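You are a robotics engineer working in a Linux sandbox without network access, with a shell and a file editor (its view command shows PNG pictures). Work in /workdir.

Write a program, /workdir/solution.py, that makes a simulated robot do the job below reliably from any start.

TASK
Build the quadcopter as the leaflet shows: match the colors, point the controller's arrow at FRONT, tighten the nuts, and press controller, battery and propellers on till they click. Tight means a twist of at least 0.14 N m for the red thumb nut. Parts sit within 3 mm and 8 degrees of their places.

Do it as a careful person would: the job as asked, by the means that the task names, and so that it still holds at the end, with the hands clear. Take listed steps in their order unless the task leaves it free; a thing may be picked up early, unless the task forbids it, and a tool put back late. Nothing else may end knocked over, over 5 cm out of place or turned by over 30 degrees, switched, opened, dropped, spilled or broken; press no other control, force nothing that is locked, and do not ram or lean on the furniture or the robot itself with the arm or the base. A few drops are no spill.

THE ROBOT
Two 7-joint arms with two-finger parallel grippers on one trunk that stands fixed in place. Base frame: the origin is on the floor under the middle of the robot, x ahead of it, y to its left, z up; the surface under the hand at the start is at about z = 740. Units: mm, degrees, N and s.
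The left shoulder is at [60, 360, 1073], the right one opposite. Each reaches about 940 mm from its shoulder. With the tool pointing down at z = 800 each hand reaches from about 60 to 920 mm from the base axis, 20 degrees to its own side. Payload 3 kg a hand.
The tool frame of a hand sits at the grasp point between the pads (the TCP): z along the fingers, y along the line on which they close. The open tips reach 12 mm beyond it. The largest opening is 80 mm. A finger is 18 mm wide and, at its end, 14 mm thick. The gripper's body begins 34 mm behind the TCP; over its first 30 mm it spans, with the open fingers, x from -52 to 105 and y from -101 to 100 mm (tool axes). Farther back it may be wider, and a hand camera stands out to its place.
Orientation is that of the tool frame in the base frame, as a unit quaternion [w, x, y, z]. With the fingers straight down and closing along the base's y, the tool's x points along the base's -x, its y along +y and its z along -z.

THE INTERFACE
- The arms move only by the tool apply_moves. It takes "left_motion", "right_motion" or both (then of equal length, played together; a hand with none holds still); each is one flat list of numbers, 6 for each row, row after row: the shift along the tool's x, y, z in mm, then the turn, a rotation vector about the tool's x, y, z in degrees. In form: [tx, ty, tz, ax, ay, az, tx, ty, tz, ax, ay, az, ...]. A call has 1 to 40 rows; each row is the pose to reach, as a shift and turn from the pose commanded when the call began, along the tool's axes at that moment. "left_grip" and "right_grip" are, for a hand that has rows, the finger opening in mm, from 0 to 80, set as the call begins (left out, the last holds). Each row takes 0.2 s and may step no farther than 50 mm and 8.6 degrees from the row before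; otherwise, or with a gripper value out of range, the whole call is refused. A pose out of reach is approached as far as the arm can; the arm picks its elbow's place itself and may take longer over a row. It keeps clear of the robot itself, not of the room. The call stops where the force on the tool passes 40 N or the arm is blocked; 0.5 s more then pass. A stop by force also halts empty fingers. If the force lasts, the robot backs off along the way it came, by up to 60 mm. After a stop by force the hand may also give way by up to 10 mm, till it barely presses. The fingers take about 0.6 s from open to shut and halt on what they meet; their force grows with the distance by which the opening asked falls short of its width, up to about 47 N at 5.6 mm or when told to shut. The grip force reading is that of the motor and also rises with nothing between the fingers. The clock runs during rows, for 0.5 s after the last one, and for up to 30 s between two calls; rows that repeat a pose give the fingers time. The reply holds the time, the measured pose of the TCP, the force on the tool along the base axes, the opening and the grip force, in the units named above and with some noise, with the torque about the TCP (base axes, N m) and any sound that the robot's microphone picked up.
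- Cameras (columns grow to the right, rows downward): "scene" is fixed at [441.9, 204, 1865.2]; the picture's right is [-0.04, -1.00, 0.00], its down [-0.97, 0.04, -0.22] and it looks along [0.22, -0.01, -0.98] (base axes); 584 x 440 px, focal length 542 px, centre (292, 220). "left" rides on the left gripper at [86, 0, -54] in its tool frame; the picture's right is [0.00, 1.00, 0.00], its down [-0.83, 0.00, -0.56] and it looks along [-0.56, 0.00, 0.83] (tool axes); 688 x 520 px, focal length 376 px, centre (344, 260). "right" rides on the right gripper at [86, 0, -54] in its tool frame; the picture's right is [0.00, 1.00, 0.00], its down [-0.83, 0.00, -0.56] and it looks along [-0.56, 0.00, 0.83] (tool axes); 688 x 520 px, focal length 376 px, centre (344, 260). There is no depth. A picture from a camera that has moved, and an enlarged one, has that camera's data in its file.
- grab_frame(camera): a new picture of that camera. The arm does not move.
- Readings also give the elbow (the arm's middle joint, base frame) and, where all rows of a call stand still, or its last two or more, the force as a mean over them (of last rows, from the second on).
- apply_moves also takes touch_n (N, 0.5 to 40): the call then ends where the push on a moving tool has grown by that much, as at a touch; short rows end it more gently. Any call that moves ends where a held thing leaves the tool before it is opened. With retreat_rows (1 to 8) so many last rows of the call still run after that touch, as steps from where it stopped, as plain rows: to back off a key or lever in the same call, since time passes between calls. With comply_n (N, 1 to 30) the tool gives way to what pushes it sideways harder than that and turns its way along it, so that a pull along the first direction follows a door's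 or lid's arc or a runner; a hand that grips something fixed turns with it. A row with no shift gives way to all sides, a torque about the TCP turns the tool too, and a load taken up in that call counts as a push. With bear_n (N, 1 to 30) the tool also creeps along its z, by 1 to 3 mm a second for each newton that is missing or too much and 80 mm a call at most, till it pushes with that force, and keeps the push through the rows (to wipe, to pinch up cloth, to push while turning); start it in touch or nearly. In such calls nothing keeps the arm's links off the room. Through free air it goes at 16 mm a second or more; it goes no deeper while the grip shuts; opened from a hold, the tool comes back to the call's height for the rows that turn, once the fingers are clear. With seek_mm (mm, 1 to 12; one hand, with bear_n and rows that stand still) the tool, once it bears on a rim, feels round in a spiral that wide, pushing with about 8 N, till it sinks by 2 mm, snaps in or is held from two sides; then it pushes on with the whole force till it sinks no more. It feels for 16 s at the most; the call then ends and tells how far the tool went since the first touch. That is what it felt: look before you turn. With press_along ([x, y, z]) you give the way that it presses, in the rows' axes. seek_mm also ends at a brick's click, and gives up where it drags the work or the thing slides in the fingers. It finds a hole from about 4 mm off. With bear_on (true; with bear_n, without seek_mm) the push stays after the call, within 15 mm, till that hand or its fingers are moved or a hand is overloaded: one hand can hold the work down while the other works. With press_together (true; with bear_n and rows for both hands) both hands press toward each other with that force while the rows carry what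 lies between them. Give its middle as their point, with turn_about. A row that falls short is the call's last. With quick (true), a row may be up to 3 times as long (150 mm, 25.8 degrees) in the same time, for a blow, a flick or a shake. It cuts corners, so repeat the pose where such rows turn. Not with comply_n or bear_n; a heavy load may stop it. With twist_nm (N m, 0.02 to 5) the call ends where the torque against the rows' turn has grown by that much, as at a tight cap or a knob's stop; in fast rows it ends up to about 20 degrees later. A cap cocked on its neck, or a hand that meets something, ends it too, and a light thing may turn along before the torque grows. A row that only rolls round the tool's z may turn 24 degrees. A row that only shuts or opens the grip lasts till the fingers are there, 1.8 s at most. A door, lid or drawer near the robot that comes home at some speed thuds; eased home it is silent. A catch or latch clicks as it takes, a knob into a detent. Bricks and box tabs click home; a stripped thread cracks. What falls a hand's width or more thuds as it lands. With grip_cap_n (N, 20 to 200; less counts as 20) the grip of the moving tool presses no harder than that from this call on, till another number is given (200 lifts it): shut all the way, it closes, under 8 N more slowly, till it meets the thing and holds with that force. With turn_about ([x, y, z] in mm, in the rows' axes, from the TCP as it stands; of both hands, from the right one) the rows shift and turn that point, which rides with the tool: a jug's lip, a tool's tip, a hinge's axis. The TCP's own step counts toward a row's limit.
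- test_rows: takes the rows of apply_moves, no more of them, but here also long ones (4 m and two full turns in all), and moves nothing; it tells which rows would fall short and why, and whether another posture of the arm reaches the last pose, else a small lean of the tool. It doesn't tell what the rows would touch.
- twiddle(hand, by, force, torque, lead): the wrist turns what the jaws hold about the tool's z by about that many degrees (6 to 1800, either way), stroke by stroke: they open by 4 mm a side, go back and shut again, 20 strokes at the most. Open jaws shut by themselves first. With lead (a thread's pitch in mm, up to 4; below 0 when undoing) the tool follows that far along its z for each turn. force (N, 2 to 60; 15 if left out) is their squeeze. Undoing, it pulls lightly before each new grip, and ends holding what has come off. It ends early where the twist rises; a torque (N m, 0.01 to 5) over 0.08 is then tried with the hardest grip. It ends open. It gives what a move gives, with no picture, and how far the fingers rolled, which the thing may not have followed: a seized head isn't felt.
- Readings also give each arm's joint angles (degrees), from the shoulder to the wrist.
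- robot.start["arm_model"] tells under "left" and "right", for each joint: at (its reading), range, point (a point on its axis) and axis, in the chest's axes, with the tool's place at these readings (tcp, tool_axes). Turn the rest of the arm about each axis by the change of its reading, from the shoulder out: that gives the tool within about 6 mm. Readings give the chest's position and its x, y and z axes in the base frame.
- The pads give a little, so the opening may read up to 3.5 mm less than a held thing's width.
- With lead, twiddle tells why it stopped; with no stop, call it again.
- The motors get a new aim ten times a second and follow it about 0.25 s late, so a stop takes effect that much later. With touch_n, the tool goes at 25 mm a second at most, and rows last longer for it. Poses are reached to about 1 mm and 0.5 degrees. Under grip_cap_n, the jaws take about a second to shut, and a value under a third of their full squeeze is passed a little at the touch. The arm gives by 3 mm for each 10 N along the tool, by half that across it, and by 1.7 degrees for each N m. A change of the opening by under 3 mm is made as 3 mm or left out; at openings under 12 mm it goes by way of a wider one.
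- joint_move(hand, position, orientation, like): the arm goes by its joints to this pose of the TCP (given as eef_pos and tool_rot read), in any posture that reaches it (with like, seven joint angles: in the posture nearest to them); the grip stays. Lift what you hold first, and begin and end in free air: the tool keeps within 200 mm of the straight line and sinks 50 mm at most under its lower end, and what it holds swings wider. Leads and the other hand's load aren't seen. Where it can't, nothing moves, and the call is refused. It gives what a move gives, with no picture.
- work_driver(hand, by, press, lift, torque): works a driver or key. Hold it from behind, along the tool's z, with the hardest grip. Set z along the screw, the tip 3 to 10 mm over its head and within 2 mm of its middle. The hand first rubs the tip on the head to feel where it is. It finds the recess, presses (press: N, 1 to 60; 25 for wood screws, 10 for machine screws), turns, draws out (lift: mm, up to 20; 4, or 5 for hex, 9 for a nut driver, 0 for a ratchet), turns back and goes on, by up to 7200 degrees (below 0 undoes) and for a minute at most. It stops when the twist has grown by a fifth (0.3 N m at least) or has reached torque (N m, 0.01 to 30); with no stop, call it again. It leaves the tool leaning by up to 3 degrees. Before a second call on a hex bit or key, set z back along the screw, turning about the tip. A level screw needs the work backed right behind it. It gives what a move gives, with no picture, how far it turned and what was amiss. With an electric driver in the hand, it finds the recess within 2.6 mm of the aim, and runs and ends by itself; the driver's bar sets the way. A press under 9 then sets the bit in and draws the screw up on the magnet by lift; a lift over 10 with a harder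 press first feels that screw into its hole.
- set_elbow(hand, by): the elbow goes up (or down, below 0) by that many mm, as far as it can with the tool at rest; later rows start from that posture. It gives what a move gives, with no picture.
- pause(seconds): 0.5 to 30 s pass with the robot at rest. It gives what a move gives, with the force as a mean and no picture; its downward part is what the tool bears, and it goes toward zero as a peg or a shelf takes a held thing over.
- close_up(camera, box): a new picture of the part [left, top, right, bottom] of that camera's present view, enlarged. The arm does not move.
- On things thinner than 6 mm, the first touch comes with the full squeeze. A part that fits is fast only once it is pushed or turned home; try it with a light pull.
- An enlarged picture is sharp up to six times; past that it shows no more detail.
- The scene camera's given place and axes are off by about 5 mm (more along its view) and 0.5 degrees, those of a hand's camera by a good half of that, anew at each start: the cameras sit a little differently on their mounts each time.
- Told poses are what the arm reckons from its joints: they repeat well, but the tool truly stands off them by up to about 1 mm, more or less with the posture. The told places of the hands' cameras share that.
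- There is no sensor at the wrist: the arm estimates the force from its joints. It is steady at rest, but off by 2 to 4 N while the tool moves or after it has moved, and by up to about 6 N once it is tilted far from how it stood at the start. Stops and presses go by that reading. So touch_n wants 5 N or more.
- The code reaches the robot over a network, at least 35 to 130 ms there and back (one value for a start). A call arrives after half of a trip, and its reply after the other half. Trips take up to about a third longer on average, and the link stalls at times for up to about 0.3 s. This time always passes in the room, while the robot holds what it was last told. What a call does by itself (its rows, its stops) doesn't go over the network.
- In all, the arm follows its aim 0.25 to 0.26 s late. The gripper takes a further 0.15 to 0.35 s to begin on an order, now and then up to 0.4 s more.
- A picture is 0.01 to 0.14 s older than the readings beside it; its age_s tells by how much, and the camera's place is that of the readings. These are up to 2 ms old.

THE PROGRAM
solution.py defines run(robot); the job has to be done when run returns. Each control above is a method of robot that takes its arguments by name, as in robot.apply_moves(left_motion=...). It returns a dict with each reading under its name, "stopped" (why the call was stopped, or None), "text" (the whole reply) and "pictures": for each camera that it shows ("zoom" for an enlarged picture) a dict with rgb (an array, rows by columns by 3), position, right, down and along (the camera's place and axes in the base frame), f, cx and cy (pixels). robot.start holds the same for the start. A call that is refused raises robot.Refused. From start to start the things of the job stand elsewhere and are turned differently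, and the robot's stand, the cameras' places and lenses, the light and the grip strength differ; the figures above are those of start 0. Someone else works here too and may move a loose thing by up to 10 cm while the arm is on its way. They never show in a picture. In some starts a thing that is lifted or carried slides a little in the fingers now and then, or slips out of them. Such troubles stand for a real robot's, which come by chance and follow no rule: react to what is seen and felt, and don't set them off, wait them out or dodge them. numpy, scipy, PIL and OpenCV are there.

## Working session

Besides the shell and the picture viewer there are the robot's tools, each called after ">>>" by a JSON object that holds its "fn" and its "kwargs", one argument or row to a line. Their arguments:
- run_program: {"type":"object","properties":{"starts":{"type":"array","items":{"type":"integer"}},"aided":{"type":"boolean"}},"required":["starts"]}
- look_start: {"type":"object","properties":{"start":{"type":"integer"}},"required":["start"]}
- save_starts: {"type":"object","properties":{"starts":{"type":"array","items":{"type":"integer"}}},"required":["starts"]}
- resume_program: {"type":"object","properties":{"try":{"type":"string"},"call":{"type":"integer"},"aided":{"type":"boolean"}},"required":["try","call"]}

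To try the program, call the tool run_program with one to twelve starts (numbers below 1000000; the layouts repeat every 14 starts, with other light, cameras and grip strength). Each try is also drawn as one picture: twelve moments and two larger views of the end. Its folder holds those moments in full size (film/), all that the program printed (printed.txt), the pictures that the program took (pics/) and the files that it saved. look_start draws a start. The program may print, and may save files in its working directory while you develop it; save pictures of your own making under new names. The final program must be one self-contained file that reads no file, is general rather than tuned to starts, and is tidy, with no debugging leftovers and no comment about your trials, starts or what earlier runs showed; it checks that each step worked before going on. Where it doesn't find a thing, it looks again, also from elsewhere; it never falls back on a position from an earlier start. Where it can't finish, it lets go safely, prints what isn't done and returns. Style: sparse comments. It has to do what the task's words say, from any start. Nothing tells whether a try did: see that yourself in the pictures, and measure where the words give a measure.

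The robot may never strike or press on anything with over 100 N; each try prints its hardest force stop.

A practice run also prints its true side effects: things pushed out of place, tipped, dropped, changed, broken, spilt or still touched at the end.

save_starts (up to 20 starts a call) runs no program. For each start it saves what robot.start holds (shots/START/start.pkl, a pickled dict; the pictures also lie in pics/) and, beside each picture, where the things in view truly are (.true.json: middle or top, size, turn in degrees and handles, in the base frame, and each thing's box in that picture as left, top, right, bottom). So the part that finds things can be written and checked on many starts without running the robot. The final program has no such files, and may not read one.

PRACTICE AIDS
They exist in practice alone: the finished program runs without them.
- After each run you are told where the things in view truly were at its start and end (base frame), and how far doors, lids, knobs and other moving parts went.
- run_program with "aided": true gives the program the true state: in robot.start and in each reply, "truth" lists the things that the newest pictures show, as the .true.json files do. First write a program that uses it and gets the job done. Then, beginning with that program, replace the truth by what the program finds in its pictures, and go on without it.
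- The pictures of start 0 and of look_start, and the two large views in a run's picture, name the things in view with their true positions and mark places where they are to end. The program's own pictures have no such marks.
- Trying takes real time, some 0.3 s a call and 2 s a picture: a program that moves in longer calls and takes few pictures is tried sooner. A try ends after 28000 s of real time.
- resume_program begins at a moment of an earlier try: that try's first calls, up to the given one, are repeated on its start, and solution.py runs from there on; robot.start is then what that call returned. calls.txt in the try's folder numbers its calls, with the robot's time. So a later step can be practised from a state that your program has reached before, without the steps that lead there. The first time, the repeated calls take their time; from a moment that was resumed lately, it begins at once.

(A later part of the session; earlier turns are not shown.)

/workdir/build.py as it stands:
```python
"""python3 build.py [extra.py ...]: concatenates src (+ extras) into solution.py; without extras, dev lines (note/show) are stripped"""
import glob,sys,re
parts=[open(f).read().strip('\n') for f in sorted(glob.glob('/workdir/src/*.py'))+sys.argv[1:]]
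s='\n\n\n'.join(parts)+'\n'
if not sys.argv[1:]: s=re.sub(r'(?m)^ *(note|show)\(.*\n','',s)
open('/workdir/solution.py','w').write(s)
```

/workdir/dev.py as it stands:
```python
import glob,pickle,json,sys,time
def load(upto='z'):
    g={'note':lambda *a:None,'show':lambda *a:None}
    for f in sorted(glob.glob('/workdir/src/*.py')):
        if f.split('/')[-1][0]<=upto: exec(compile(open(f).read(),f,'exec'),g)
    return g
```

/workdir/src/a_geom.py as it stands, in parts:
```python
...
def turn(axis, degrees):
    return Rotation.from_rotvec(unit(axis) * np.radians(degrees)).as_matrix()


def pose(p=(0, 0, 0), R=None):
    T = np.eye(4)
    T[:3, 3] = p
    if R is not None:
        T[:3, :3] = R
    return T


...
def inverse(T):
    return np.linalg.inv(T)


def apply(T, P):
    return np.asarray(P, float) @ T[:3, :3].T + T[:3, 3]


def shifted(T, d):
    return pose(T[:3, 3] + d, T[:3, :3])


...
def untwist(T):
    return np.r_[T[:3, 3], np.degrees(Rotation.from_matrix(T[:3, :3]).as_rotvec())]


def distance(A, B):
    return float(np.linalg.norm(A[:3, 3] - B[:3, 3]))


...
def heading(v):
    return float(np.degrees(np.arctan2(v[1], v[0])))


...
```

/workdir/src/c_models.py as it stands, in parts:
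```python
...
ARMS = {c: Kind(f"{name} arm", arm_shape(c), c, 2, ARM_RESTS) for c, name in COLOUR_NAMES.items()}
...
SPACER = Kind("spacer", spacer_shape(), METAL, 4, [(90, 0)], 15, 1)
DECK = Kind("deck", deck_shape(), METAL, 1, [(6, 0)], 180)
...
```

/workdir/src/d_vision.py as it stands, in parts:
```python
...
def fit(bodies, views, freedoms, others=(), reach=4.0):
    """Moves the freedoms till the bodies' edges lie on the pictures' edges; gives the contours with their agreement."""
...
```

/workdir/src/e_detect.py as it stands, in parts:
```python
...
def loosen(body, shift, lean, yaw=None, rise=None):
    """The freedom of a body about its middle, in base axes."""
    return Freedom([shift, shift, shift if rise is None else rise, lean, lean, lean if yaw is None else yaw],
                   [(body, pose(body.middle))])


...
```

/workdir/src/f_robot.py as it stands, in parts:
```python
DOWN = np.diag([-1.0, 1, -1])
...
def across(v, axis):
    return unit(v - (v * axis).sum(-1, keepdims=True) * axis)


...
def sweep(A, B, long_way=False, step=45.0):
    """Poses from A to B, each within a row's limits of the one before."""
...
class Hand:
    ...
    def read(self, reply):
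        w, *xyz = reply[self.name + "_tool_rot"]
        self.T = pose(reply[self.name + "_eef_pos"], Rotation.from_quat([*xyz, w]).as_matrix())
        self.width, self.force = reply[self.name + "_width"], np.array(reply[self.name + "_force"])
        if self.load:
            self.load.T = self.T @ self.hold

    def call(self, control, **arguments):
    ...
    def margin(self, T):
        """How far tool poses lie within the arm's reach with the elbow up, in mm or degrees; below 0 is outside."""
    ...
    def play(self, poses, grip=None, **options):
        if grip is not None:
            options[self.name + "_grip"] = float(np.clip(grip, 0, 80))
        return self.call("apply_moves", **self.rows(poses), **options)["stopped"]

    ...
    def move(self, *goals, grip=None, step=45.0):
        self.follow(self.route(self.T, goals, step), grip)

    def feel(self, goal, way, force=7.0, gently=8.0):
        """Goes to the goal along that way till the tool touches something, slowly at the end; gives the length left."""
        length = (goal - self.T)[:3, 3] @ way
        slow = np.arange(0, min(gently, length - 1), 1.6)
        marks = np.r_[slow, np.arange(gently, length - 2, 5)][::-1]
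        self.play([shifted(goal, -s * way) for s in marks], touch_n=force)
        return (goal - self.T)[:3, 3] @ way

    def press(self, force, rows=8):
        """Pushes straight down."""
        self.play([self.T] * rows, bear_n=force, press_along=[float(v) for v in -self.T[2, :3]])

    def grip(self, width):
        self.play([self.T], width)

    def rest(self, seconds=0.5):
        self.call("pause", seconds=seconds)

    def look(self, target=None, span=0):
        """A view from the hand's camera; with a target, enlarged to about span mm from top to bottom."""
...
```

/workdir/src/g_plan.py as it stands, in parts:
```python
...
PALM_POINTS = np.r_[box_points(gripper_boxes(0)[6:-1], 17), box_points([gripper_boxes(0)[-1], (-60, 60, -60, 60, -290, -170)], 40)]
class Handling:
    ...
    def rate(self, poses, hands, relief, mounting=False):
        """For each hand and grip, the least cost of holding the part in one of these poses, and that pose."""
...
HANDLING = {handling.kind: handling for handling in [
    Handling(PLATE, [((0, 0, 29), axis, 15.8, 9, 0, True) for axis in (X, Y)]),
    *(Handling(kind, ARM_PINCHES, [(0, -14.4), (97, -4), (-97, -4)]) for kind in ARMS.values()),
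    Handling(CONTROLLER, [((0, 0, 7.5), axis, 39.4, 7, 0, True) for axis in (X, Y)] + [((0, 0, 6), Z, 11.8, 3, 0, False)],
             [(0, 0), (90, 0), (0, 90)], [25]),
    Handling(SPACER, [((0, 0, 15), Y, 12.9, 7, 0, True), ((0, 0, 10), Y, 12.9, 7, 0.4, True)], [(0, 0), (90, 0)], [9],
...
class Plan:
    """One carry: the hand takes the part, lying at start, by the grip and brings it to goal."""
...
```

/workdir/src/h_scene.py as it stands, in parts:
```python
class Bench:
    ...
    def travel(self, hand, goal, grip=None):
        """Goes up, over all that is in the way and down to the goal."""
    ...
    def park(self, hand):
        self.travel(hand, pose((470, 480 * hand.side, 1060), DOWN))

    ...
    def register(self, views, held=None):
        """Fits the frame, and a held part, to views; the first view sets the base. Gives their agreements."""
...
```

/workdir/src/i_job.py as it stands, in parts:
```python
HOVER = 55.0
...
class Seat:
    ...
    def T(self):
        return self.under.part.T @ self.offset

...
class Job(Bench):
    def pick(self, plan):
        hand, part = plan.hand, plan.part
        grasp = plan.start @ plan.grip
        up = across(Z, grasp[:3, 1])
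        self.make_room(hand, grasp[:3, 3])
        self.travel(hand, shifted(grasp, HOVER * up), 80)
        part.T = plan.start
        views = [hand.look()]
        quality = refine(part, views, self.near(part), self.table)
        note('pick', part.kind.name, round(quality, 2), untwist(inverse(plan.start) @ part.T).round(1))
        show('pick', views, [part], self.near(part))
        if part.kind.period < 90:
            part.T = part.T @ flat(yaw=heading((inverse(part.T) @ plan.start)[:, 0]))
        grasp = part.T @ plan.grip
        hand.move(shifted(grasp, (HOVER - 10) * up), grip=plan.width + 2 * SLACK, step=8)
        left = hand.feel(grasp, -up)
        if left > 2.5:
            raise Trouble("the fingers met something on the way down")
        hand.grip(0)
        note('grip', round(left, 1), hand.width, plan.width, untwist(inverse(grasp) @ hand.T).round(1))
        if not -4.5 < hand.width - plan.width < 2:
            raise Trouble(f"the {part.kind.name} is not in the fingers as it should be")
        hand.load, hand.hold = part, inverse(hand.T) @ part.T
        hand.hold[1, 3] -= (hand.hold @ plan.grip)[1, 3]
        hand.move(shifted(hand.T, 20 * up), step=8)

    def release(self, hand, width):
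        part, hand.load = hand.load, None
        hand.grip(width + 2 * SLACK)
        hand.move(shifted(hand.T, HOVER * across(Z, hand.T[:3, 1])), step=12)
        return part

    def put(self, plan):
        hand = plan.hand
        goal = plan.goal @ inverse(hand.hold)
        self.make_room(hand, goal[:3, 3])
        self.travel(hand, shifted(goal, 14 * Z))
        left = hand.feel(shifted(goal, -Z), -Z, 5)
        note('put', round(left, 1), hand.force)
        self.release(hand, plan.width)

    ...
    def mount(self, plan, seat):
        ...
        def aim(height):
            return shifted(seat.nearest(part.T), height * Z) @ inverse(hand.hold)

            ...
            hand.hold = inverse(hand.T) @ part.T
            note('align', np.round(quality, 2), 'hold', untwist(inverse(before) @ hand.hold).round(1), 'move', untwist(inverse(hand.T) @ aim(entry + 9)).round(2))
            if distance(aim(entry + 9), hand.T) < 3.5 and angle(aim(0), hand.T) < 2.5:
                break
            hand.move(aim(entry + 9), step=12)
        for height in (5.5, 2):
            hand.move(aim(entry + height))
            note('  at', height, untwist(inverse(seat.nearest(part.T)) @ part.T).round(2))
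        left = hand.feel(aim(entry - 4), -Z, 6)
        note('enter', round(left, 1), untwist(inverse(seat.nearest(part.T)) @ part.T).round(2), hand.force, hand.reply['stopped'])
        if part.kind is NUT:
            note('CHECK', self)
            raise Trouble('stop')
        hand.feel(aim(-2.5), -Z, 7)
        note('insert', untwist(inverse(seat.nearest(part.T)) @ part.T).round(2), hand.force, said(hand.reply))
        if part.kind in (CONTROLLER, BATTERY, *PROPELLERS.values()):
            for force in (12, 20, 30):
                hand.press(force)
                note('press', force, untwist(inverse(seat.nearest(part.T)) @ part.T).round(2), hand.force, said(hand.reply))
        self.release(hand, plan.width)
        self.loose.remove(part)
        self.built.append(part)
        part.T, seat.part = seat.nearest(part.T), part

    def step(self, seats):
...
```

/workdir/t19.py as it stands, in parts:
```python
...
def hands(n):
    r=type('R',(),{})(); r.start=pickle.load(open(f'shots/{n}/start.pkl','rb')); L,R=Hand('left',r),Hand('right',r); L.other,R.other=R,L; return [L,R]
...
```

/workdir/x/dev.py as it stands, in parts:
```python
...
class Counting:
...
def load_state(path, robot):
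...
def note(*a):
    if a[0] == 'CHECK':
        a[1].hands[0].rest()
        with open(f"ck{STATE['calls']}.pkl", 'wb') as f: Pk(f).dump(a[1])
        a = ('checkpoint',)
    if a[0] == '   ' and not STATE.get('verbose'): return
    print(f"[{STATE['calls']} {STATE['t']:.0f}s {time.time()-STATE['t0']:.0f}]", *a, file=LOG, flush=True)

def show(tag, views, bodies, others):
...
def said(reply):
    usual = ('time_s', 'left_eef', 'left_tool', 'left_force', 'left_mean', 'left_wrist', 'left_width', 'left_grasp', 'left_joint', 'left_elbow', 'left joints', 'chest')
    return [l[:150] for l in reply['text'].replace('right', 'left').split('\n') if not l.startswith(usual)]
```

```bash
cd /workdir; cat $(ls -d runs/* | tail -1)/dev.txt | cut -c1-260
```

```text
[111 0s 6] plan blue arm left 1.0 True
[113 243s 12] pick blue arm 0.75 [-0.2 -0.7  0.3  0.   0.  -0. ]
[116 249s 17] grip -0.5 17.3 17.8 [-0.1  0.4  0.4  0.4 -0.   0.4]
[120 257s 27] align [0.87 0.8 ] hold [-0.  -0.2 -0.4  0.1 -0.2 -0. ] move [-1.26 -0.88 -1.19  0.13  0.02  0.25]
[121 259s 28]   at 5.5 [ 0.05  0.3  46.    0.16 -0.02  0.23]
[122 260s 29]   at 2 [-0.27 -0.28 43.53 -0.38 -0.06 -0.24]
[123 261s 31] enter -0.0 [-0.27 -0.17 37.    0.13 -0.02 -0.28] [-2.1 -0.2  0.7] None
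[124 262s 32] insert [-0.23  0.2  27.5   0.16 -0.02  0.23] [-0.8 -1.7 -0.2] ["stopped in row 3 (left hand): the force on the tool changed by as much as was asked; the commanded pose now lies on the row's line, as far along as th"]
[127 266s 35] checkpoint
[127 266s 35] plan orange arm left 1.9 True
[130 278s 43] pick orange arm 0.7 [ 0.  -0.4  0.1  0.2  0.3 -0.1]
[133 284s 47] grip -0.4 17.3 17.8 [ 0.1  0.3  0.3  0.   0.  -0. ]
[138 295s 62] align [0.82 0.73] hold [-0.1 -0.4  0.2 -0.2 -0.2  0. ] move [-1.19 -0.18 -0.1  -0.25  0.14  0.13]
[139 296s 63]   at 5.5 [ 0.94  0.21 46.58  0.34  0.23  0.13]
[140 297s 64]   at 2 [ 0.14  0.   42.93 -0.21 -0.25 -0.34]
[141 298s 65] enter -0.4 [-0.49  0.2  36.53  0.13  0.14  0.28] [-0.8 -0.1 -1. ] None
[142 301s 69] insert [ 0.35  0.11 -0.27  0.13  0.14  0.13] [-1.8  0.4  3.5] []
[145 305s 71] checkpoint
[145 305s 72] plan controller left 0.0 True
[148 314s 78] pick controller 0.81 [-0.5  1.2  0.3  0.   0.   0. ]
[151 319s 82] grip -0.2 39.4 39.4 [-0.4 -0.8  0.1  0.1 -0.1  0.2]
[156 331s 96] align [0.82 0.67] hold [-0.2  0.3 -0.4  0.  -0.8  0.1] move [-0.63 -0.41  0.48  0.04 -1.12  0.64]
[157 333s 98]   at 5.5 [ 0.48  0.16 11.58  0.19  0.25 -0.16]
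[158 334s 99]   at 2 [ 0.3   0.04  8.98 -0.27 -0.2  -0.27]
[159 335s 100] enter -0.3 [-0.01  0.05  2.68  0.19  0.14  0.18] [-0.8  0.8  0.3] None
[160 336s 102] insert [ 0.65 -0.15  2.18  0.19 -0.09  0.18] [-1.6  0.6  2. ] ["stopped in row 3 (left hand): the force on the tool changed by as much as was asked; the commanded pose now lies on the row's line, as far along as th"]
[161 338s 105] press 12 [ 0.71 -0.28  1.88  0.08 -0.32  0.18] [-3.8  1.6 12.4] []
[162 341s 109] press 20 [ 0.44 -0.25  0.89  0.19 -0.43  0.18] [-9.8  6.3 21.5] ['heard: snap']
[163 343s 112] press 30 [ 0.64 -0.35  0.88  0.19 -0.43  0.18] [-11.2   7.   30.3] []
[165 346s 115] the left hand fell short
```

```bash
cd /workdir; cat > x/e3.py <<'E'
def run(robot):
    job = load_state('/workdir/runs/011_start5/ck145.pkl', Counting(robot))
    h = job.hands[0]
    T0 = h.T.copy()
    def tell(s): note(s, (h.T - T0)[:3, 3].round(2), untwist(inverse(T0) @ h.T)[3:].round(2), h.force, h.width, said(h.reply))
    tell('start')
    h.rest(1); tell('rest')
    h.call('apply_moves', left_motion=[0.]*12); tell('zero')
    h.call('apply_moves', left_motion=[0,0,-3.,0,0,0]*2); tell('up3')
    h.call('apply_moves', left_motion=[0,0,-3.,0,0,0]*2); tell('up3')
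    h.grip(50); tell('open')
    h.call('apply_moves', left_motion=[0,0,-20.,0,0,0]*2); tell('up20')
    h.call('apply_moves', left_motion=[0,0,-20.,0,0,0]*2); tell('up20')
E
python3 build.py x/dev.py x/e3.py
```

```text
(no output)
```

>>> {"fn": "resume_program", "kwargs": {
  "try": "011_start5",
  "call": 163
}}

```text
start 5: the program ran to its end; ended at 351 s after 7 calls; force stops 0; side effects: none; picture: runs/012_start5/film.png
truly, at the start (base frame, mm): quadcopter belly plate middle [694.0, -29.0, 773.0], turned -175.0 degrees; orange motor arm middle [772.0, 366.0, 777.0], turned -1.0 degrees; deck spacer middle [777.0, 443.0, 750.0], turned -151.0 degrees; blue motor arm middle [771.0, 308.0, 777.0], turned -1.0 degrees; deck spacer middle [611.0, 340.0, 758.0], turned 122.0 degrees; orange motor arm middle [739.0, 155.0, 768.0], turned 0.0 degrees; deck spacer middle [651.0, 364.0, 758.0], turned -108.0 degrees; blue motor arm middle [770.0, 250.0, 777.0], turned -1.0 degrees; deck spacer middle [759.0, 407.0, 758.0], turned 125.0 degrees; battery deck middle [646.0, -265.0, 754.0], turned -87.0 degrees; orange propeller middle [778.0, -309.0, 757.0], turned 3.0 degrees; red thumb nut middle [679.0, -403.0, 758.0], turned -87.0 degrees; blue propeller middle [775.0, -251.0, 757.0], turned 3.0 degrees; red thumb nut middle [680.0, -443.0, 758.0], turned -162.0 degrees; orange propeller middle [781.0, -367.0, 757.0], turned 3.0 degrees; red thumb nut middle [625.0, -406.0, 758.0], turned -87.0 degrees
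truly, at the end (base frame, mm): quadcopter belly plate middle [639.0, -1.0, 773.0], turned -90.0 degrees; orange motor arm middle [587.0, 50.0, 770.0], turned 136.0 degrees; deck spacer middle [777.0, 443.0, 750.0], turned -151.0 degrees; blue motor arm middle [691.0, 50.0, 770.0], turned 45.0 degrees; deck spacer middle [611.0, 340.0, 758.0], turned 122.0 degrees; orange motor arm middle [691.0, -53.0, 770.0], turned -45.0 degrees; deck spacer middle [651.0, 364.0, 758.0], turned -108.0 degrees; blue motor arm middle [588.0, -53.0, 770.0], turned -135.0 degrees; deck spacer middle [759.0, 407.0, 758.0], turned 125.0 degrees; battery deck middle [646.0, -265.0, 754.0], turned -87.0 degrees; orange propeller middle [778.0, -309.0, 757.0], turned 3.0 degrees; red thumb nut middle [679.0, -403.0, 758.0], turned -87.0 degrees; blue propeller middle [775.0, -251.0, 757.0], turned 3.0 degrees; red thumb nut middle [680.0, -443.0, 758.0], turned -162.0 degrees; orange propeller middle [781.0, -367.0, 757.0], turned 3.0 degrees; red thumb nut middle [625.0, -406.0, 758.0], turned -87.0 degrees
```

```bash
cd /workdir; cat $(ls -d runs/* | tail -1)/dev.txt | cut -c1-260; tail -12 runs/011_start5/calls.txt
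```

```text
[145 0s 112] start [0. 0. 0.] [ 0. -0. -0.] [-11.2   7.   30.3] 39.4 []
[146 344s 114] rest [0.1 0.  0. ] [ 0. -0. -0.] [-10.9   6.8  30.3] 39.4 []
[147 345s 115] zero [ 0.2 -0.1 -0.1] [ 0. -0. -0.] [-10.6   6.7  30.2] 39.4 []
[148 346s 117] up3 [ 0.2 -0.1  0. ] [ 0. -0. -0.] [-8.9  5.3 24.4] 39.4 []
[149 347s 118] up3 [ 0.3 -0.1  0. ] [ 0. -0. -0.] [-6.4  3.6 18.3] 39.4 []
[150 349s 121] open [0.1 0.1 0. ] [ 0.23 -0.   -0.  ] [-1.   1.2  1.1] 50.2 []
[151 350s 122] up20 [-0.5  0.2 11.4] [-0.23 -0.34  0.  ] [ 0.2  0.2 -1. ] 50.2 []
[152 351s 123] up20 [-0.8  0.  31.5] [-0.23 -0.34  0.  ] [-0.2  0.4 -0.5] 50.2 []
154 331.1 s apply_moves
155 331.2 s grab_frame
156 331.2 s close_up
157 332.8 s apply_moves
158 333.7 s apply_moves
159 335.0 s apply_moves
160 336.3 s apply_moves
161 338.4 s apply_moves
162 340.6 s apply_moves
163 342.7 s apply_moves
164 344.5 s apply_moves
165 346.2 s apply_moves
```

```bash
cd /workdir
python3 - <<'E'
s=open('src/f_robot.py').read()
a=s.index('    def feel('); b=s.index('    def press(')
s=s[:a]+'''    def feel(self, goal, way, enough, force=7.0, gently=8.0):
        """Goes along that way to the goal, or till the tool touches something twice; gives the length that is left."""
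        left = (goal - self.T)[:3, 3] @ way
        for _ in range(5):
            marks = np.r_[np.arange(0, np.clip(left - 1, 1, gently), 1.6), np.arange(gently, left - 2, 5)][::-1]
            stopped = self.play([shifted(goal, -s * way) for s in marks], touch_n=force)
            before, left = left, (goal - self.T)[:3, 3] @ way
            if not stopped or left < enough or left > before - 0.7:
                break
        return left

    def back_off(self, way):
        """Draws back from a touch, after which the arm's aim may lie deeper than the tool."""
        goal = shifted(self.T, way)
        self.play(sweep(self.T, goal, step=12))
        if distance(self.T, goal) > 5:
            self.move(goal, step=12)

'''+s[b:]
open('src/f_robot.py','w').write(s)
s=open('src/i_job.py').read()
s=s.replace("hand.feel(grasp, -up)","hand.feel(grasp, -up, 2.5)").replace("hand.feel(shifted(goal, -Z), -Z, 5)","hand.feel(shifted(goal, -Z), -Z, 3, 5)")
s=s.replace("hand.feel(aim(entry - 4), -Z, 6)","hand.feel(aim(entry - 4), -Z, 1.5, 6)").replace("hand.feel(aim(-2.5), -Z, 7)","hand.feel(aim(-2.5), -Z, 4 if part.kind in (*ARMS.values(), SPACER, DECK) else 6)")
s=s.replace("hand.move(shifted(hand.T, HOVER * across(Z, hand.T[:3, 1])), step=12)","hand.back_off(HOVER * across(Z, hand.T[:3, 1]))")
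s=s.replace("""said(hand.reply))
        self.release""","""said(hand.reply))
                if "snap" in hand.reply["text"]:
                    break
        self.release""")
open('src/i_job.py','w').write(s)
E
cat > x/e2.py <<'E'
def run(robot):
    job = load_state('/workdir/runs/011_start5/ck145.pkl', Counting(robot))
    try:
        for s in job.steps: job.step(s)
    except Trouble as e: note(e)
E
python3 build.py x/dev.py x/e2.py
```

```text
(no output)
```

>>> {"fn": "resume_program", "kwargs": {
  "try": "011_start5",
  "call": 145
}}

```text
start 5: the program ran to its end; ended at 531 s after 119 calls; force stops 0; side effects: quad nut is still touched; picture: runs/013_start5/film.png
truly, at the start (base frame, mm): quadcopter belly plate middle [694.0, -29.0, 773.0], turned -175.0 degrees; orange motor arm middle [772.0, 366.0, 777.0], turned -1.0 degrees; deck spacer middle [777.0, 443.0, 750.0], turned -151.0 degrees; blue motor arm middle [771.0, 308.0, 777.0], turned -1.0 degrees; deck spacer middle [611.0, 340.0, 758.0], turned 122.0 degrees; orange motor arm middle [739.0, 155.0, 768.0], turned 0.0 degrees; deck spacer middle [651.0, 364.0, 758.0], turned -108.0 degrees; blue motor arm middle [770.0, 250.0, 777.0], turned -1.0 degrees; deck spacer middle [759.0, 407.0, 758.0], turned 125.0 degrees; battery deck middle [646.0, -265.0, 754.0], turned -87.0 degrees; orange propeller middle [778.0, -309.0, 757.0], turned 3.0 degrees; red thumb nut middle [679.0, -403.0, 758.0], turned -87.0 degrees; blue propeller middle [775.0, -251.0, 757.0], turned 3.0 degrees; red thumb nut middle [680.0, -443.0, 758.0], turned -162.0 degrees; orange propeller middle [781.0, -367.0, 757.0], turned 3.0 degrees; red thumb nut middle [625.0, -406.0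, 758.0], turned -87.0 degrees
truly, at the end (base frame, mm): quadcopter belly plate middle [639.0, -1.0, 773.0], turned -90.0 degrees; orange motor arm middle [587.0, 51.0, 770.0], turned 136.0 degrees; deck spacer middle [608.0, -33.0, 782.0], turned 125.0 degrees; blue motor arm middle [692.0, 51.0, 770.0], turned 45.0 degrees; deck spacer middle [672.0, -33.0, 782.0], turned 128.0 degrees; orange motor arm middle [692.0, -53.0, 770.0], turned -45.0 degrees; deck spacer middle [672.0, 31.0, 782.0], turned 14.0 degrees; blue motor arm middle [588.0, -53.0, 770.0], turned -135.0 degrees; deck spacer middle [607.0, 31.0, 782.0], turned -164.0 degrees; battery deck middle [640.0, -1.0, 798.0], turned 90.0 degrees; orange propeller middle [778.0, -309.0, 757.0], turned 3.0 degrees; red thumb nut middle [679.0, -403.0, 758.0], turned -87.0 degrees; blue propeller middle [775.0, -251.0, 757.0], turned 3.0 degrees; red thumb nut middle [671.0, 31.0, 811.0], turned -67.0 degrees; orange propeller middle [781.0, -367.0, 757.0], turned 3.0 degrees; red thumb nut middle [625.0, -406.0, 758.0], turned -87.0 degrees
```

```bash
cd /workdir; cat $(ls -d runs/* | tail -1)/dev.txt | cut -c1-170
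```

```text
[145 0s 64] plan controller left 0.0 True
[148 314s 72] pick controller 0.77 [-0.3  1.2  0.2  0.   0.   0. ]
[151 319s 76] grip 0.1 39.4 39.4 [ 0.4 -0.3 -0.1  0.2  0.1  0.5]
[156 331s 92] align [0.82 0.66] hold [-0.2  0.3 -0.5 -0.1 -0.8 -0. ] move [-0.47 -0.81 -0.2  -0.19 -1.19  0.59]
[157 333s 93]   at 5.5 [ 0.16  0.26 12.9  -0.27  0.07 -0.33]
[158 334s 94]   at 2 [-0.35 -0.04  9.4   0.19  0.07  0.13]
[159 335s 96] enter -0.0 [-0.15  0.25  3.    0.19  0.07  0.13] [-1.2  0.8  0.2] None
[160 336s 98] insert [ 0.24 -0.13  2.59 -0.16 -0.27 -0.44] [-2.2  0.8  1. ] ["stopped in row 3 (left hand): the force on the tool changed by as much as was asked; the com
[161 338s 101] press 12 [ 0.5  -0.43  2.29 -0.16 -0.5  -0.33] [-6.9  4.  12.6] []
[162 341s 105] press 20 [ 0.71 -0.53  2.09 -0.16 -0.5  -0.33] [-9.2  5.7 18.5] []
[163 343s 109] press 30 [ 0.53 -0.51  1.19 -0.04 -0.62 -0.33] [-13.7   8.5  30.8] ['heard: snap']
[167 348s 113] checkpoint
[167 348s 116] plan spacer left 0.8 True
[170 362s 125] pick spacer 0.96 [ 0.6 -0.   0.3 -0.  -0.   0. ]
[173 368s 129] grip -0.7 11.8 12.9 [-0.4  0.1  0.6  0.3 -0.2 -0.2]
[178 379s 144] align [0.77 0.83] hold [-0.2 -0.3 -0.1 -0.1  0.3  0. ] move [ 0.23  0.68  0.85  0.05 -0.27  0.  ]
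[179 380s 146]   at 5.5 [-0.35  0.36 38.65  0.15 -0.23  0.  ]
[180 382s 147]   at 2 [-0.18 -0.09 34.75  0.05  0.27 -0.  ]
[181 383s 148] enter -0.2 [ 0.17 -0.85 28.75 -0.35 -0.34 -0.  ] [-0.9  0.3  0.5] None
[182 385s 151] insert [-0.26  0.37 -0.14  0.08  0.38 -0.  ] [-1.6  1.1  5. ] []
[185 389s 155] checkpoint
[185 389s 157] plan spacer left 0.8 True
[187 396s 161] pick spacer 0.93 [ 0.4 -0.   0.2 -0.  -0.  -0. ]
[190 401s 165] grip -0.3 12.2 12.9 [-0.2  0.4  0.2 -0.   0.   0.3]
[194 406s 173] align [0.77 0.83] hold [ 1.2 -0.4 -1.  -0.1  0.7 -0. ] move [ 0.97 -0.34 -0.39 -0.25 -0.74  0.  ]
[195 408s 175]   at 5.5 [-0.68 -0.25 38.4   0.08  0.12 -0.  ]
[196 409s 176]   at 2 [ 0.48  0.44 34.8  -0.01  0.05  0.  ]
[197 410s 177] enter 0.3 [-0.24 -0.   29.3  -0.01  0.05  0.  ] [ 0.   0.6 -0.5] None
[198 413s 180] insert [ 0.59  0.12 -0.4  -0.01  0.05  0.  ] [-0.7  1.3  4.4] []
[201 417s 184] checkpoint
[201 417s 185] plan spacer left 0.8 True
[203 423s 190] pick spacer 0.91 [ 0.6 -1.1  0.3  0.   0.  -0. ]
[206 429s 194] grip 0.6 11.8 12.9 [ 0.2 -0.  -0.5  0.1 -0.1 -0.4]
[210 435s 203] align [0.78 0.9 ] hold [ 0.3 -0.2 -0.6  0.   0.1 -0. ] move [ 1.85  1.13 -1.62  0.07 -0.37  0.  ]
[211 437s 204]   at 5.5 [-0.36 -0.12 38.67  0.18 -0.13  0.  ]
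[212 438s 205]   at 2 [-0.39 -0.19 35.07  0.18 -0.13  0.  ]
[213 439s 207] enter -0.2 [ 0.29  0.08 28.77 -0.32 -0.24 -0.  ] [-1.   0.5  1.1] None
[214 442s 212] insert [-0.55 -0.39 -0.24  0.07  0.37 -0.  ] [-2.   0.6  5.2] []
[217 446s 216] checkpoint
[217 446s 217] plan spacer left 1.0 True
[219 450s 220] pick spacer 0.78 [ 0.3 -1.5  0.1 -0.   0.   0. ]
[222 457s 224] grip 0.5 11.8 12.9 [-0.1  0.7 -0.4  0.3 -0.4 -0.4]
[226 462s 233] align [0.78 0.83] hold [ 0.4 -0.4 -0.4 -0.1 -0.  -0. ] move [-0.15  2.15 -2.05  0.56 -0.22 -0.  ]
[227 463s 234]   at 5.5 [-0.27 -0.1  38.23 -0.47  0.44  0.  ]
[228 464s 236]   at 2 [ 0.18  0.16 35.43 -0.   -0.36 -0.  ]
[229 466s 237] enter 0.1 [ 0.47 -0.26 29.13  0.04 -0.03  0.  ] [-0.7  0.4 -0.2] None
[230 468s 241] insert [-0.24  0.33 -0.28  0.13  0.04 -0.  ] [-0.8  1.9  2.7] []
[233 472s 244] checkpoint
[233 472s 245] plan deck right 0.0 True
[236 481s 251] pick deck 0.9 [ 0.4 -0.3  0.4  0.   0.   0. ]
[239 487s 255] grip -0.8 39.7 40.6 [ 0.5 -0.1  0.8 -0.1  0.1  0.2]
[244 497s 267] align [0.7  0.84] hold [ 0.  -0.1 -0.1  0.1 -0.1 -0. ] move [ 0.24  0.19 -0.59  0.24  0.08 -0.2 ]
[245 499s 269]   at 5.5 [ 0.25  0.17 18.31  0.24 -0.08 -0.2 ]
[246 500s 270]   at 2 [-0.04  0.21 14.4   0.01  0.26 -0.2 ]
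[247 501s 271] enter 0.3 [-0.14 -0.08  9.31 -0.33 -0.08  0.26] [ 0.  -0.1  0.6] None
[248 502s 274] insert [ 0.46  0.24 -0.29  0.13 -0.08 -0.2 ] [ 0.6 -1.   3.2] []
[251 507s 279] checkpoint
[251 507s 280] plan nut right 0.0 True
[253 514s 285] pick nut 0.78 [ 1.   0.4 -0.1  0.  -0.   0. ]
[256 520s 288] grip -0.1 20.8 21.5 [ 0.9  0.4  0.1 -0.2 -0.  -0. ]
[260 526s 297] align [0.77 0.73] hold [-0.1  0.   0.3  0.1 -0.2  0. ] move [ 0.35 -0.26 -0.48  0.33  0.21  0.  ]
[261 528s 299]   at 5.5 [ 0.01  0.28 16.12 -0.08  0.02  0.  ]
[262 528s 300]   at 2 [ 0.05  0.15 12.22 -0.08  0.02  0.  ]
[263 530s 304] enter 0.1 [-0.28 -0.41  6.12  0.03 -0.01  0.  ] [-0.7  0.8  0.5] None
[264 531s 307] checkpoint
[264 531s 307] stop
```

```bash
cd /workdir
cat > x/e3.py <<'E'
def run(robot):
    job = load_state('/workdir/runs/013_start5/ck264.pkl', Counting(robot))
    h = job.hands[1]; nut = h.load
    seat = min(job.steps[4], key=lambda s: distance(s.T, nut.T))
    def tell(s): note(s, (nut.T - seat.T)[:3, 3].round(2), round(heading(h.T[:, 0])), h.force, h.reply['right_wrist_torque'], h.width, h.reply['right_grasp_force'], said(h.reply))
    def where():
        v = h.other.look(job.plate.T[:3, 3] + 45 * Z, 170)
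        T0 = job.plate.T.copy(); q = job.register([v]); note('frame', q, untwist(inverse(T0) @ job.plate.T).round(1))
    tell('start'); where()
    h.feel(shifted(h.T, -9 * Z), -Z, 9, 5); tell('feel')
    for k in range(4):
        h.call('twiddle', hand='right', by=720, force=15, torque=0.2, lead=1.5); tell('twiddle'); note(h.reply['text'][-500:] if k == 0 else '')
        where()
E
python3 build.py x/dev.py x/e3.py
```

```text
(no output)
```

>>> {"fn": "resume_program", "kwargs": {
  "try": "013_start5",
  "call": 264
}}

```text
start 5: the program ran to its end; ended at 704 s after 10 calls; force stops 0; side effects: none; picture: runs/014_start5/film.png
truly, at the start (base frame, mm): quadcopter belly plate middle [694.0, -29.0, 773.0], turned -175.0 degrees; orange motor arm middle [772.0, 366.0, 777.0], turned -1.0 degrees; deck spacer middle [777.0, 443.0, 750.0], turned -151.0 degrees; blue motor arm middle [771.0, 308.0, 777.0], turned -1.0 degrees; deck spacer middle [611.0, 340.0, 758.0], turned 122.0 degrees; orange motor arm middle [739.0, 155.0, 768.0], turned 0.0 degrees; deck spacer middle [651.0, 364.0, 758.0], turned -108.0 degrees; blue motor arm middle [770.0, 250.0, 777.0], turned -1.0 degrees; deck spacer middle [759.0, 407.0, 758.0], turned 125.0 degrees; battery deck middle [646.0, -265.0, 754.0], turned -87.0 degrees; orange propeller middle [778.0, -309.0, 757.0], turned 3.0 degrees; red thumb nut middle [679.0, -403.0, 758.0], turned -87.0 degrees; blue propeller middle [775.0, -251.0, 757.0], turned 3.0 degrees; red thumb nut middle [680.0, -443.0, 758.0], turned -162.0 degrees; orange propeller middle [781.0, -367.0, 757.0], turned 3.0 degrees; red thumb nut middle [625.0, -406.0, 758.0], turned -87.0 degrees
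truly, at the end (base frame, mm): quadcopter belly plate middle [645.0, 64.0, 773.0], turned 164.0 degrees; orange motor arm middle [708.0, 101.0, 770.0], turned 31.0 degrees; deck spacer middle [623.0, 104.0, 782.0], turned 21.0 degrees; blue motor arm middle [682.0, 1.0, 770.0], turned -59.0 degrees; deck spacer middle [606.0, 42.0, 782.0], turned 24.0 degrees; orange motor arm middle [582.0, 27.0, 770.0], turned -149.0 degrees; deck spacer middle [667.0, 25.0, 782.0], turned -89.0 degrees; blue motor arm middle [608.0, 128.0, 770.0], turned 122.0 degrees; deck spacer middle [685.0, 86.0, 782.0], turned 91.0 degrees; battery deck middle [645.0, 64.0, 798.0], turned -16.0 degrees; orange propeller middle [778.0, -309.0, 757.0], turned 3.0 degrees; red thumb nut middle [679.0, -403.0, 758.0], turned -87.0 degrees; blue propeller middle [775.0, -251.0, 757.0], turned 3.0 degrees; red thumb nut middle [667.0, 24.0, 805.0], turned 175.0 degrees; orange propeller middle [781.0, -367.0, 757.0], turned 3.0 degrees; red thumb nut middle [625.0, -406.0, 758.0], turned -87.0 degrees
```

```bash
cd /workdir; cat $(ls -d runs/* | tail -1)/dev.txt | cut -c1-400
```

```text
[264 0s 224] start [0.02 0.43 6.12] 30 [-0.4  1.3  1. ] [-0.08, -0.05, 0.3] 20.8 44.0 []
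[265 0s 226] frame (np.float64(0.7666331805102157), np.float64(0.7666331805102157)) [-0.8  1.3 -2.3  0.2  0.2 -0. ]
[266 532s 231] feel [ 0.68 -0.57  8.27] 30 [-1.2  0.7  0.6] [-0.09, -0.06, 0.31] 20.8 43.9 ["stopped in row 2 (left hand): the force on the tool changed by as much as was asked; the commanded pose now lies on the row's line, as far along as th"]
[267 574s 320] twiddle [ 0.39 -0.35  6.38] -150 [0.  1.  0.6] [-0.14, 0.09, 0.06] 33.3 0.0 ['fingers rolled: 720.0', 'strokes: 5']
[267 574s 320] .1]
left_elbow: [194.9, 401.0, 1367.8]
right_eef_pos: [670.2, 31.4, 821.4]
right_tool_rot: [0.005, -0.255, 0.967, -0.001]
right_force: [0.0, 1.0, 0.6]
right_mean force: [-0.1, 1.05, 0.66]
right_wrist_torque: [-0.14, 0.09, 0.06]
right_width: 33.3
right_grasp_force: 0.0
right_joint angles: [35.1, 48.9, -3.0, 82.4, 2.8, 48.3, 1.7]
right_elbow: [301.9, -195.9, 1219.0]
chest position: [-0.1, -0.0, 1073.1]
chest axes: [[1.0, 0.0, 0.0], [0.0, 1.0, 0.0], [0.0, 0.0, 1.0]]
fingers rolled: 720.0
strokes: 5
[268 574s 321] frame (np.float64(0.7826380015209322), np.float64(0.7826380015209322)) [-0.6  0.6 -0.1 -0.  -0.  -0.2]
[269 626s 418] twiddle [ 2.94 -3.57  4.27] -151 [0.7 0.6 0.3] [-0.01, 0.17, 0.04] 34.2 0.0 ['fingers rolled: 720.0', 'strokes: 6']
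[269 626s 418] 
[270 626s 420] frame (np.float64(0.7458537675012038), np.float64(0.7458537675012038)) [-0.6 -2.3 -0.3 -0.1 -0.1 -2.5]
[271 677s 517] twiddle [2.81 0.58 2.83] -151 [-0.3 -1.   1.4] [0.1, 0.01, -0.1] 33.9 0.1 ['fingers rolled: 720.0', 'strokes: 6']
[271 677s 517] 
[272 677s 519] frame (np.float64(0.2781513997167805), np.float64(0.2781513997167805)) [ 2.   2.9 -1.2  0.2 -0.4 -4.7]
[273 704s 574] twiddle [-5.42  1.61  4.19] -114 [0.3 0.8 0. ] [-0.01, 0.09, 0.13] 33.9 0.0 ['fingers rolled: 140.0', 'strokes: 4', 'stopped: the twist at the wrist rose to the torque asked for']
[273 704s 574] 
[274 704s 575] frame (np.float64(0.07017532674936773), np.float64(0.07017532674936773)) [-0.8 -2.6  0.6 -0.   0.  -0.3]
```

```bash
cd /workdir
python3 - <<'E'
s=open('src/g_plan.py').read()
s+='''

def plan_brace(nut, arms, hands, reliefs):
    """A grip on a motor that leaves the other hand free to spin over the nut."""
    plans, top = [], nut.T[2, 3] + 45
    upright = np.array([pose(nut.T[:3, 3] + 23 * Z, turn(Z, a) @ DOWN) for a in range(0, 360, 30)])
    for arm, relief in zip(arms, reliefs):
        handling = HANDLING[arm.kind]
        G, width, effort, _ = handling.grips
        cost = handling.rate([arm.T], hands, relief)[0] + effort
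        for h, g in np.argwhere(np.isfinite(cost) & (width > 25)):
            P = apply(arm.T @ G[g], PALM_POINTS)
            room = (np.linalg.norm((P - nut.T[:3, 3])[:, :2], axis=1) - np.where(P[:, 2] > top, 107, 60)).min()
            if room > 10 and hands[h].other.margin(upright).max() > 0:
                plans.append(Plan(arm, arm.T, hands[h], G[g], width[g], arm.T, False, cost[h, g] + max(50 - room, 0) / 8))
    return sorted(plans, key=lambda plan: plan.cost)
'''
open('src/g_plan.py','w').write(s)
E
cat > x/e3.py <<'E'
def run(robot):
    job = load_state('/workdir/runs/013_start5/ck264.pkl', Counting(robot))
    L, R = job.hands; nut = R.load
    seat = min(job.steps[4], key=lambda s: distance(s.T, nut.T))
    R.feel(shifted(R.T, -9 * Z), -Z, 9, 5); note('feel', (nut.T - seat.T)[:3, 3])
    job.release(R, 21.5); job.loose.remove(nut); job.built.append(nut); nut.T = shifted(seat.T, 6 * Z)
    arms = [s.part for s in job.steps[0]]
    plan = plan_brace(nut, arms, job.hands, [job.relief(a) for a in arms])[0]
    grasp = plan.start @ plan.grip
    note('brace', plan.hand.name, plan.cost, grasp[:3, 3], grasp[:3, 2], grasp[:3, 0])
    H, W = plan.hand, plan.hand.other
    job.park(W)
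    up = across(Z, grasp[:3, 1])
    job.travel(H, shifted(grasp, HOVER * up), 80)
    note(job.register([H.look()]))
    grasp = plan.part.T @ plan.grip
    H.move(shifted(grasp, 45 * up), grip=38); note(H.feel(grasp, -up, 2.5)); H.grip(0); note(H.width, H.force)
    tools = np.array([pose(seat.T[:3, 3] + 29 * Z, turn(Z, a) @ DOWN) for a in range(0, 360, 6)])
    ok = W.margin(tools) > 2
    k = np.flatnonzero(ok & ~np.roll(ok, -1))[0]; note(ok.sum(), k * 6)
    job.travel(W, shifted(tools[k], 50 * Z), 80)
    v = [W.look()]; note(job.register(v))
    rest = [b for b in job.frame if b is not nut]
    fit([nut], v, [loosen(nut, 0.3, 1, 0, 3)], rest, 5); note('nut', (nut.T - seat.T)[:3, 3]); show('nut', v, [nut], rest)
    g = pose(nut.T[:3, 3] + 23 * Z, tools[k][:3, :3])
    W.move(shifted(g, 35 * Z), grip=31); note(W.feel(g, -Z, 2.5))
    note('CHECK', job)
    n = W.name
    def tell(s): note(s, (W.T - g)[:3, 3].round(1), round(heading(W.T[:, 0])), W.force, W.reply[n + '_wrist_torque'][2], W.width, W.reply[n + '_grasp_force'], H.force, [x[:70] for x in said(W.reply)])
    for i in range(10):
        y0 = W.reply[n + '_joint angles'][6]
        rows = [[0] * 6] + [[0, 0, a / 360, 0, 0, a] for a in range(24, 289, 24)]
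        W.call('apply_moves', **{n + '_motion': [float(v) for r in rows for v in r], n + '_grip': 0.0}, grip_cap_n=20, twist_nm=0.1); tell('turn')
        d = abs(W.reply[n + '_joint angles'][6] - y0); note('   turned', d)
        if d < 250 and i > 3: break
        rows = [[0] * 6] + [[0, 0, 0, 0, 0, -a] for a in np.linspace(0, d, 13)[1:]]
        W.call('apply_moves', **{n + '_motion': [float(v) for r in rows for v in r], n + '_grip': 31.0}); tell('back')
    note('CHECK', job)
E
python3 build.py x/dev.py x/e3.py
```

```text
(no output)
```

>>> {"fn": "resume_program", "kwargs": {
  "try": "013_start5",
  "call": 264
}}

```text
start 5: the program ran to its end; ended at 616 s after 28 calls; force stops 0; side effects: quad nut is still touched; quad arm is still touched; picture: runs/015_start5/film.png
truly, at the start (base frame, mm): quadcopter belly plate middle [694.0, -29.0, 773.0], turned -175.0 degrees; orange motor arm middle [772.0, 366.0, 777.0], turned -1.0 degrees; deck spacer middle [777.0, 443.0, 750.0], turned -151.0 degrees; blue motor arm middle [771.0, 308.0, 777.0], turned -1.0 degrees; deck spacer middle [611.0, 340.0, 758.0], turned 122.0 degrees; orange motor arm middle [739.0, 155.0, 768.0], turned 0.0 degrees; deck spacer middle [651.0, 364.0, 758.0], turned -108.0 degrees; blue motor arm middle [770.0, 250.0, 777.0], turned -1.0 degrees; deck spacer middle [759.0, 407.0, 758.0], turned 125.0 degrees; battery deck middle [646.0, -265.0, 754.0], turned -87.0 degrees; orange propeller middle [778.0, -309.0, 757.0], turned 3.0 degrees; red thumb nut middle [679.0, -403.0, 758.0], turned -87.0 degrees; blue propeller middle [775.0, -251.0, 757.0], turned 3.0 degrees; red thumb nut middle [680.0, -443.0, 758.0], turned -162.0 degrees; orange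 propeller middle [781.0, -367.0, 757.0], turned 3.0 degrees; red thumb nut middle [625.0, -406.0, 758.0], turned -87.0 degrees
truly, at the end (base frame, mm): quadcopter belly plate middle [640.0, -1.0, 773.0], turned -91.0 degrees; orange motor arm middle [588.0, 51.0, 770.0], turned 136.0 degrees; deck spacer middle [607.0, -32.0, 782.0], turned 125.0 degrees; blue motor arm middle [692.0, 51.0, 770.0], turned 45.0 degrees; deck spacer middle [672.0, -33.0, 782.0], turned 128.0 degrees; orange motor arm middle [692.0, -52.0, 770.0], turned -45.0 degrees; deck spacer middle [672.0, 31.0, 782.0], turned 14.0 degrees; blue motor arm middle [588.0, -53.0, 770.0], turned -134.0 degrees; deck spacer middle [608.0, 32.0, 782.0], turned -164.0 degrees; battery deck middle [640.0, 0.0, 798.0], turned 89.0 degrees; red thumb nut middle [679.0, -403.0, 758.0], turned -87.0 degrees; blue propeller middle [775.0, -251.0, 757.0], turned 3.0 degrees; red thumb nut middle [672.0, 31.0, 808.0], turned 75.0 degrees; red thumb nut middle [625.0, -406.0, 758.0], turned -87.0 degrees; blue propeller middle [784.0, -425.0, 757.0], turned 3.0 degrees; green flight controller middle [640.0, -1.0, 779.0], turned -91.0 degrees
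```

```bash
cd /workdir; cat $(ls -d runs/* | tail -1)/dev.txt | cut -c1-230
```

```text
[265 532s 7] feel [0.01800662 0.52959755 6.02158017]
[267 534s 15] brace left 2.855934295538533 [554.33464786 -83.74688095 784.07336259] [ 0.89161315  0.24740731 -0.37923028] [0.36576265 0.10017322 0.92530158]
[271 556s 29] (np.float64(0.7717410736553902), np.float64(0.7717410736553902))
[273 561s 32] 0.12691751361281262
[274 562s 34] 26.6 [1.6 2.6 2.9]
[274 562s 34] 50 222
[277 572s 68] (np.float64(0.7444033991577528), np.float64(0.7444033991577528))
[277 572s 68] nut [-0.10318565  0.15576001  5.65579631]
[279 577s 82] -0.24530880471161254
[280 578s 84] checkpoint
[281 583s 102] turn [ 0.7 -0.  -0.9] 114 [-0.1  0.9 -0.4] 0.1 20.8 21.1 [1.7 2.2 3.4] []
[281 583s 102]    turned 263.4
[282 586s 113] back [ 0.8 -0.  -1.6] 18 [-1.2  0.4  0.7] 0.02 30.7 0.0 [0.5 2.4 3.6] []
[283 588s 120] turn [ 0.6  0.5 -1.5] -11 [0.2 0.7 0.1] 0.03 21.1 16.0 [1.3 2.6 2.4] ['stopped in row 4 (left hand): the torque grew by the amount asked; the']
[283 588s 120]    turned 26.0
[284 592s 130] back [ 1.   0.3 -1.8] 14 [0.7 0.4 0.7] -0.08 31.0 0.0 [1.6 3.1 1.6] []
[285 594s 136] turn [ 1.1  0.1 -1.2] 11 [-1.5 -0.8  0.5] 0.04 21.1 16.4 [1.  1.9 2.6] ['stopped in row 3 (left hand): the torque grew by the amount asked; the']
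[285 594s 136]    turned 3.8000000000000114
[286 597s 145] back [ 0.9  0.5 -1. ] 14 [ 1.3 -0.8 -2.8] 0.09 31.0 0.0 [1.7 1.6 2.3] []
[287 601s 160] turn [ 0.9  0.1 -1.6] 87 [ 1.2 -0.5 -0.1] -0.03 20.8 16.8 [1.7 2.3 1.8] []
[287 601s 160]    turned 264.0
[288 605s 171] back [ 1.4  0.5 -1.1] -9 [ 0.2 -0.8 -1. ] 0.12 31.0 0.0 [1.3 2.3 2.2] []
[289 609s 188] turn [ 1.2 -0.2 -2.2] 65 [ 1.6 -1.1  0.6] 0.03 20.8 21.5 [1.2 2.2 2.2] ['left hand out of reach, approached as far as the arm can: row 13 (row ']
[289 609s 188]    turned 257.5
[290 612s 197] back [ 0.8  0.5 -2.7] -36 [-0.7  0.2  0.5] -0.04 31.0 0.1 [0.9 2.4 2. ] []
[291 615s 204] turn [ 0.9 -0.  -3.1] -75 [0.4 1.2 1.8] 0.06 21.4 17.3 [0.5 2.5 2.8] ['stopped in row 4 (left hand): the torque grew by the amount asked; the']
[291 615s 204]    turned 36.5
[292 616s 208] checkpoint
```

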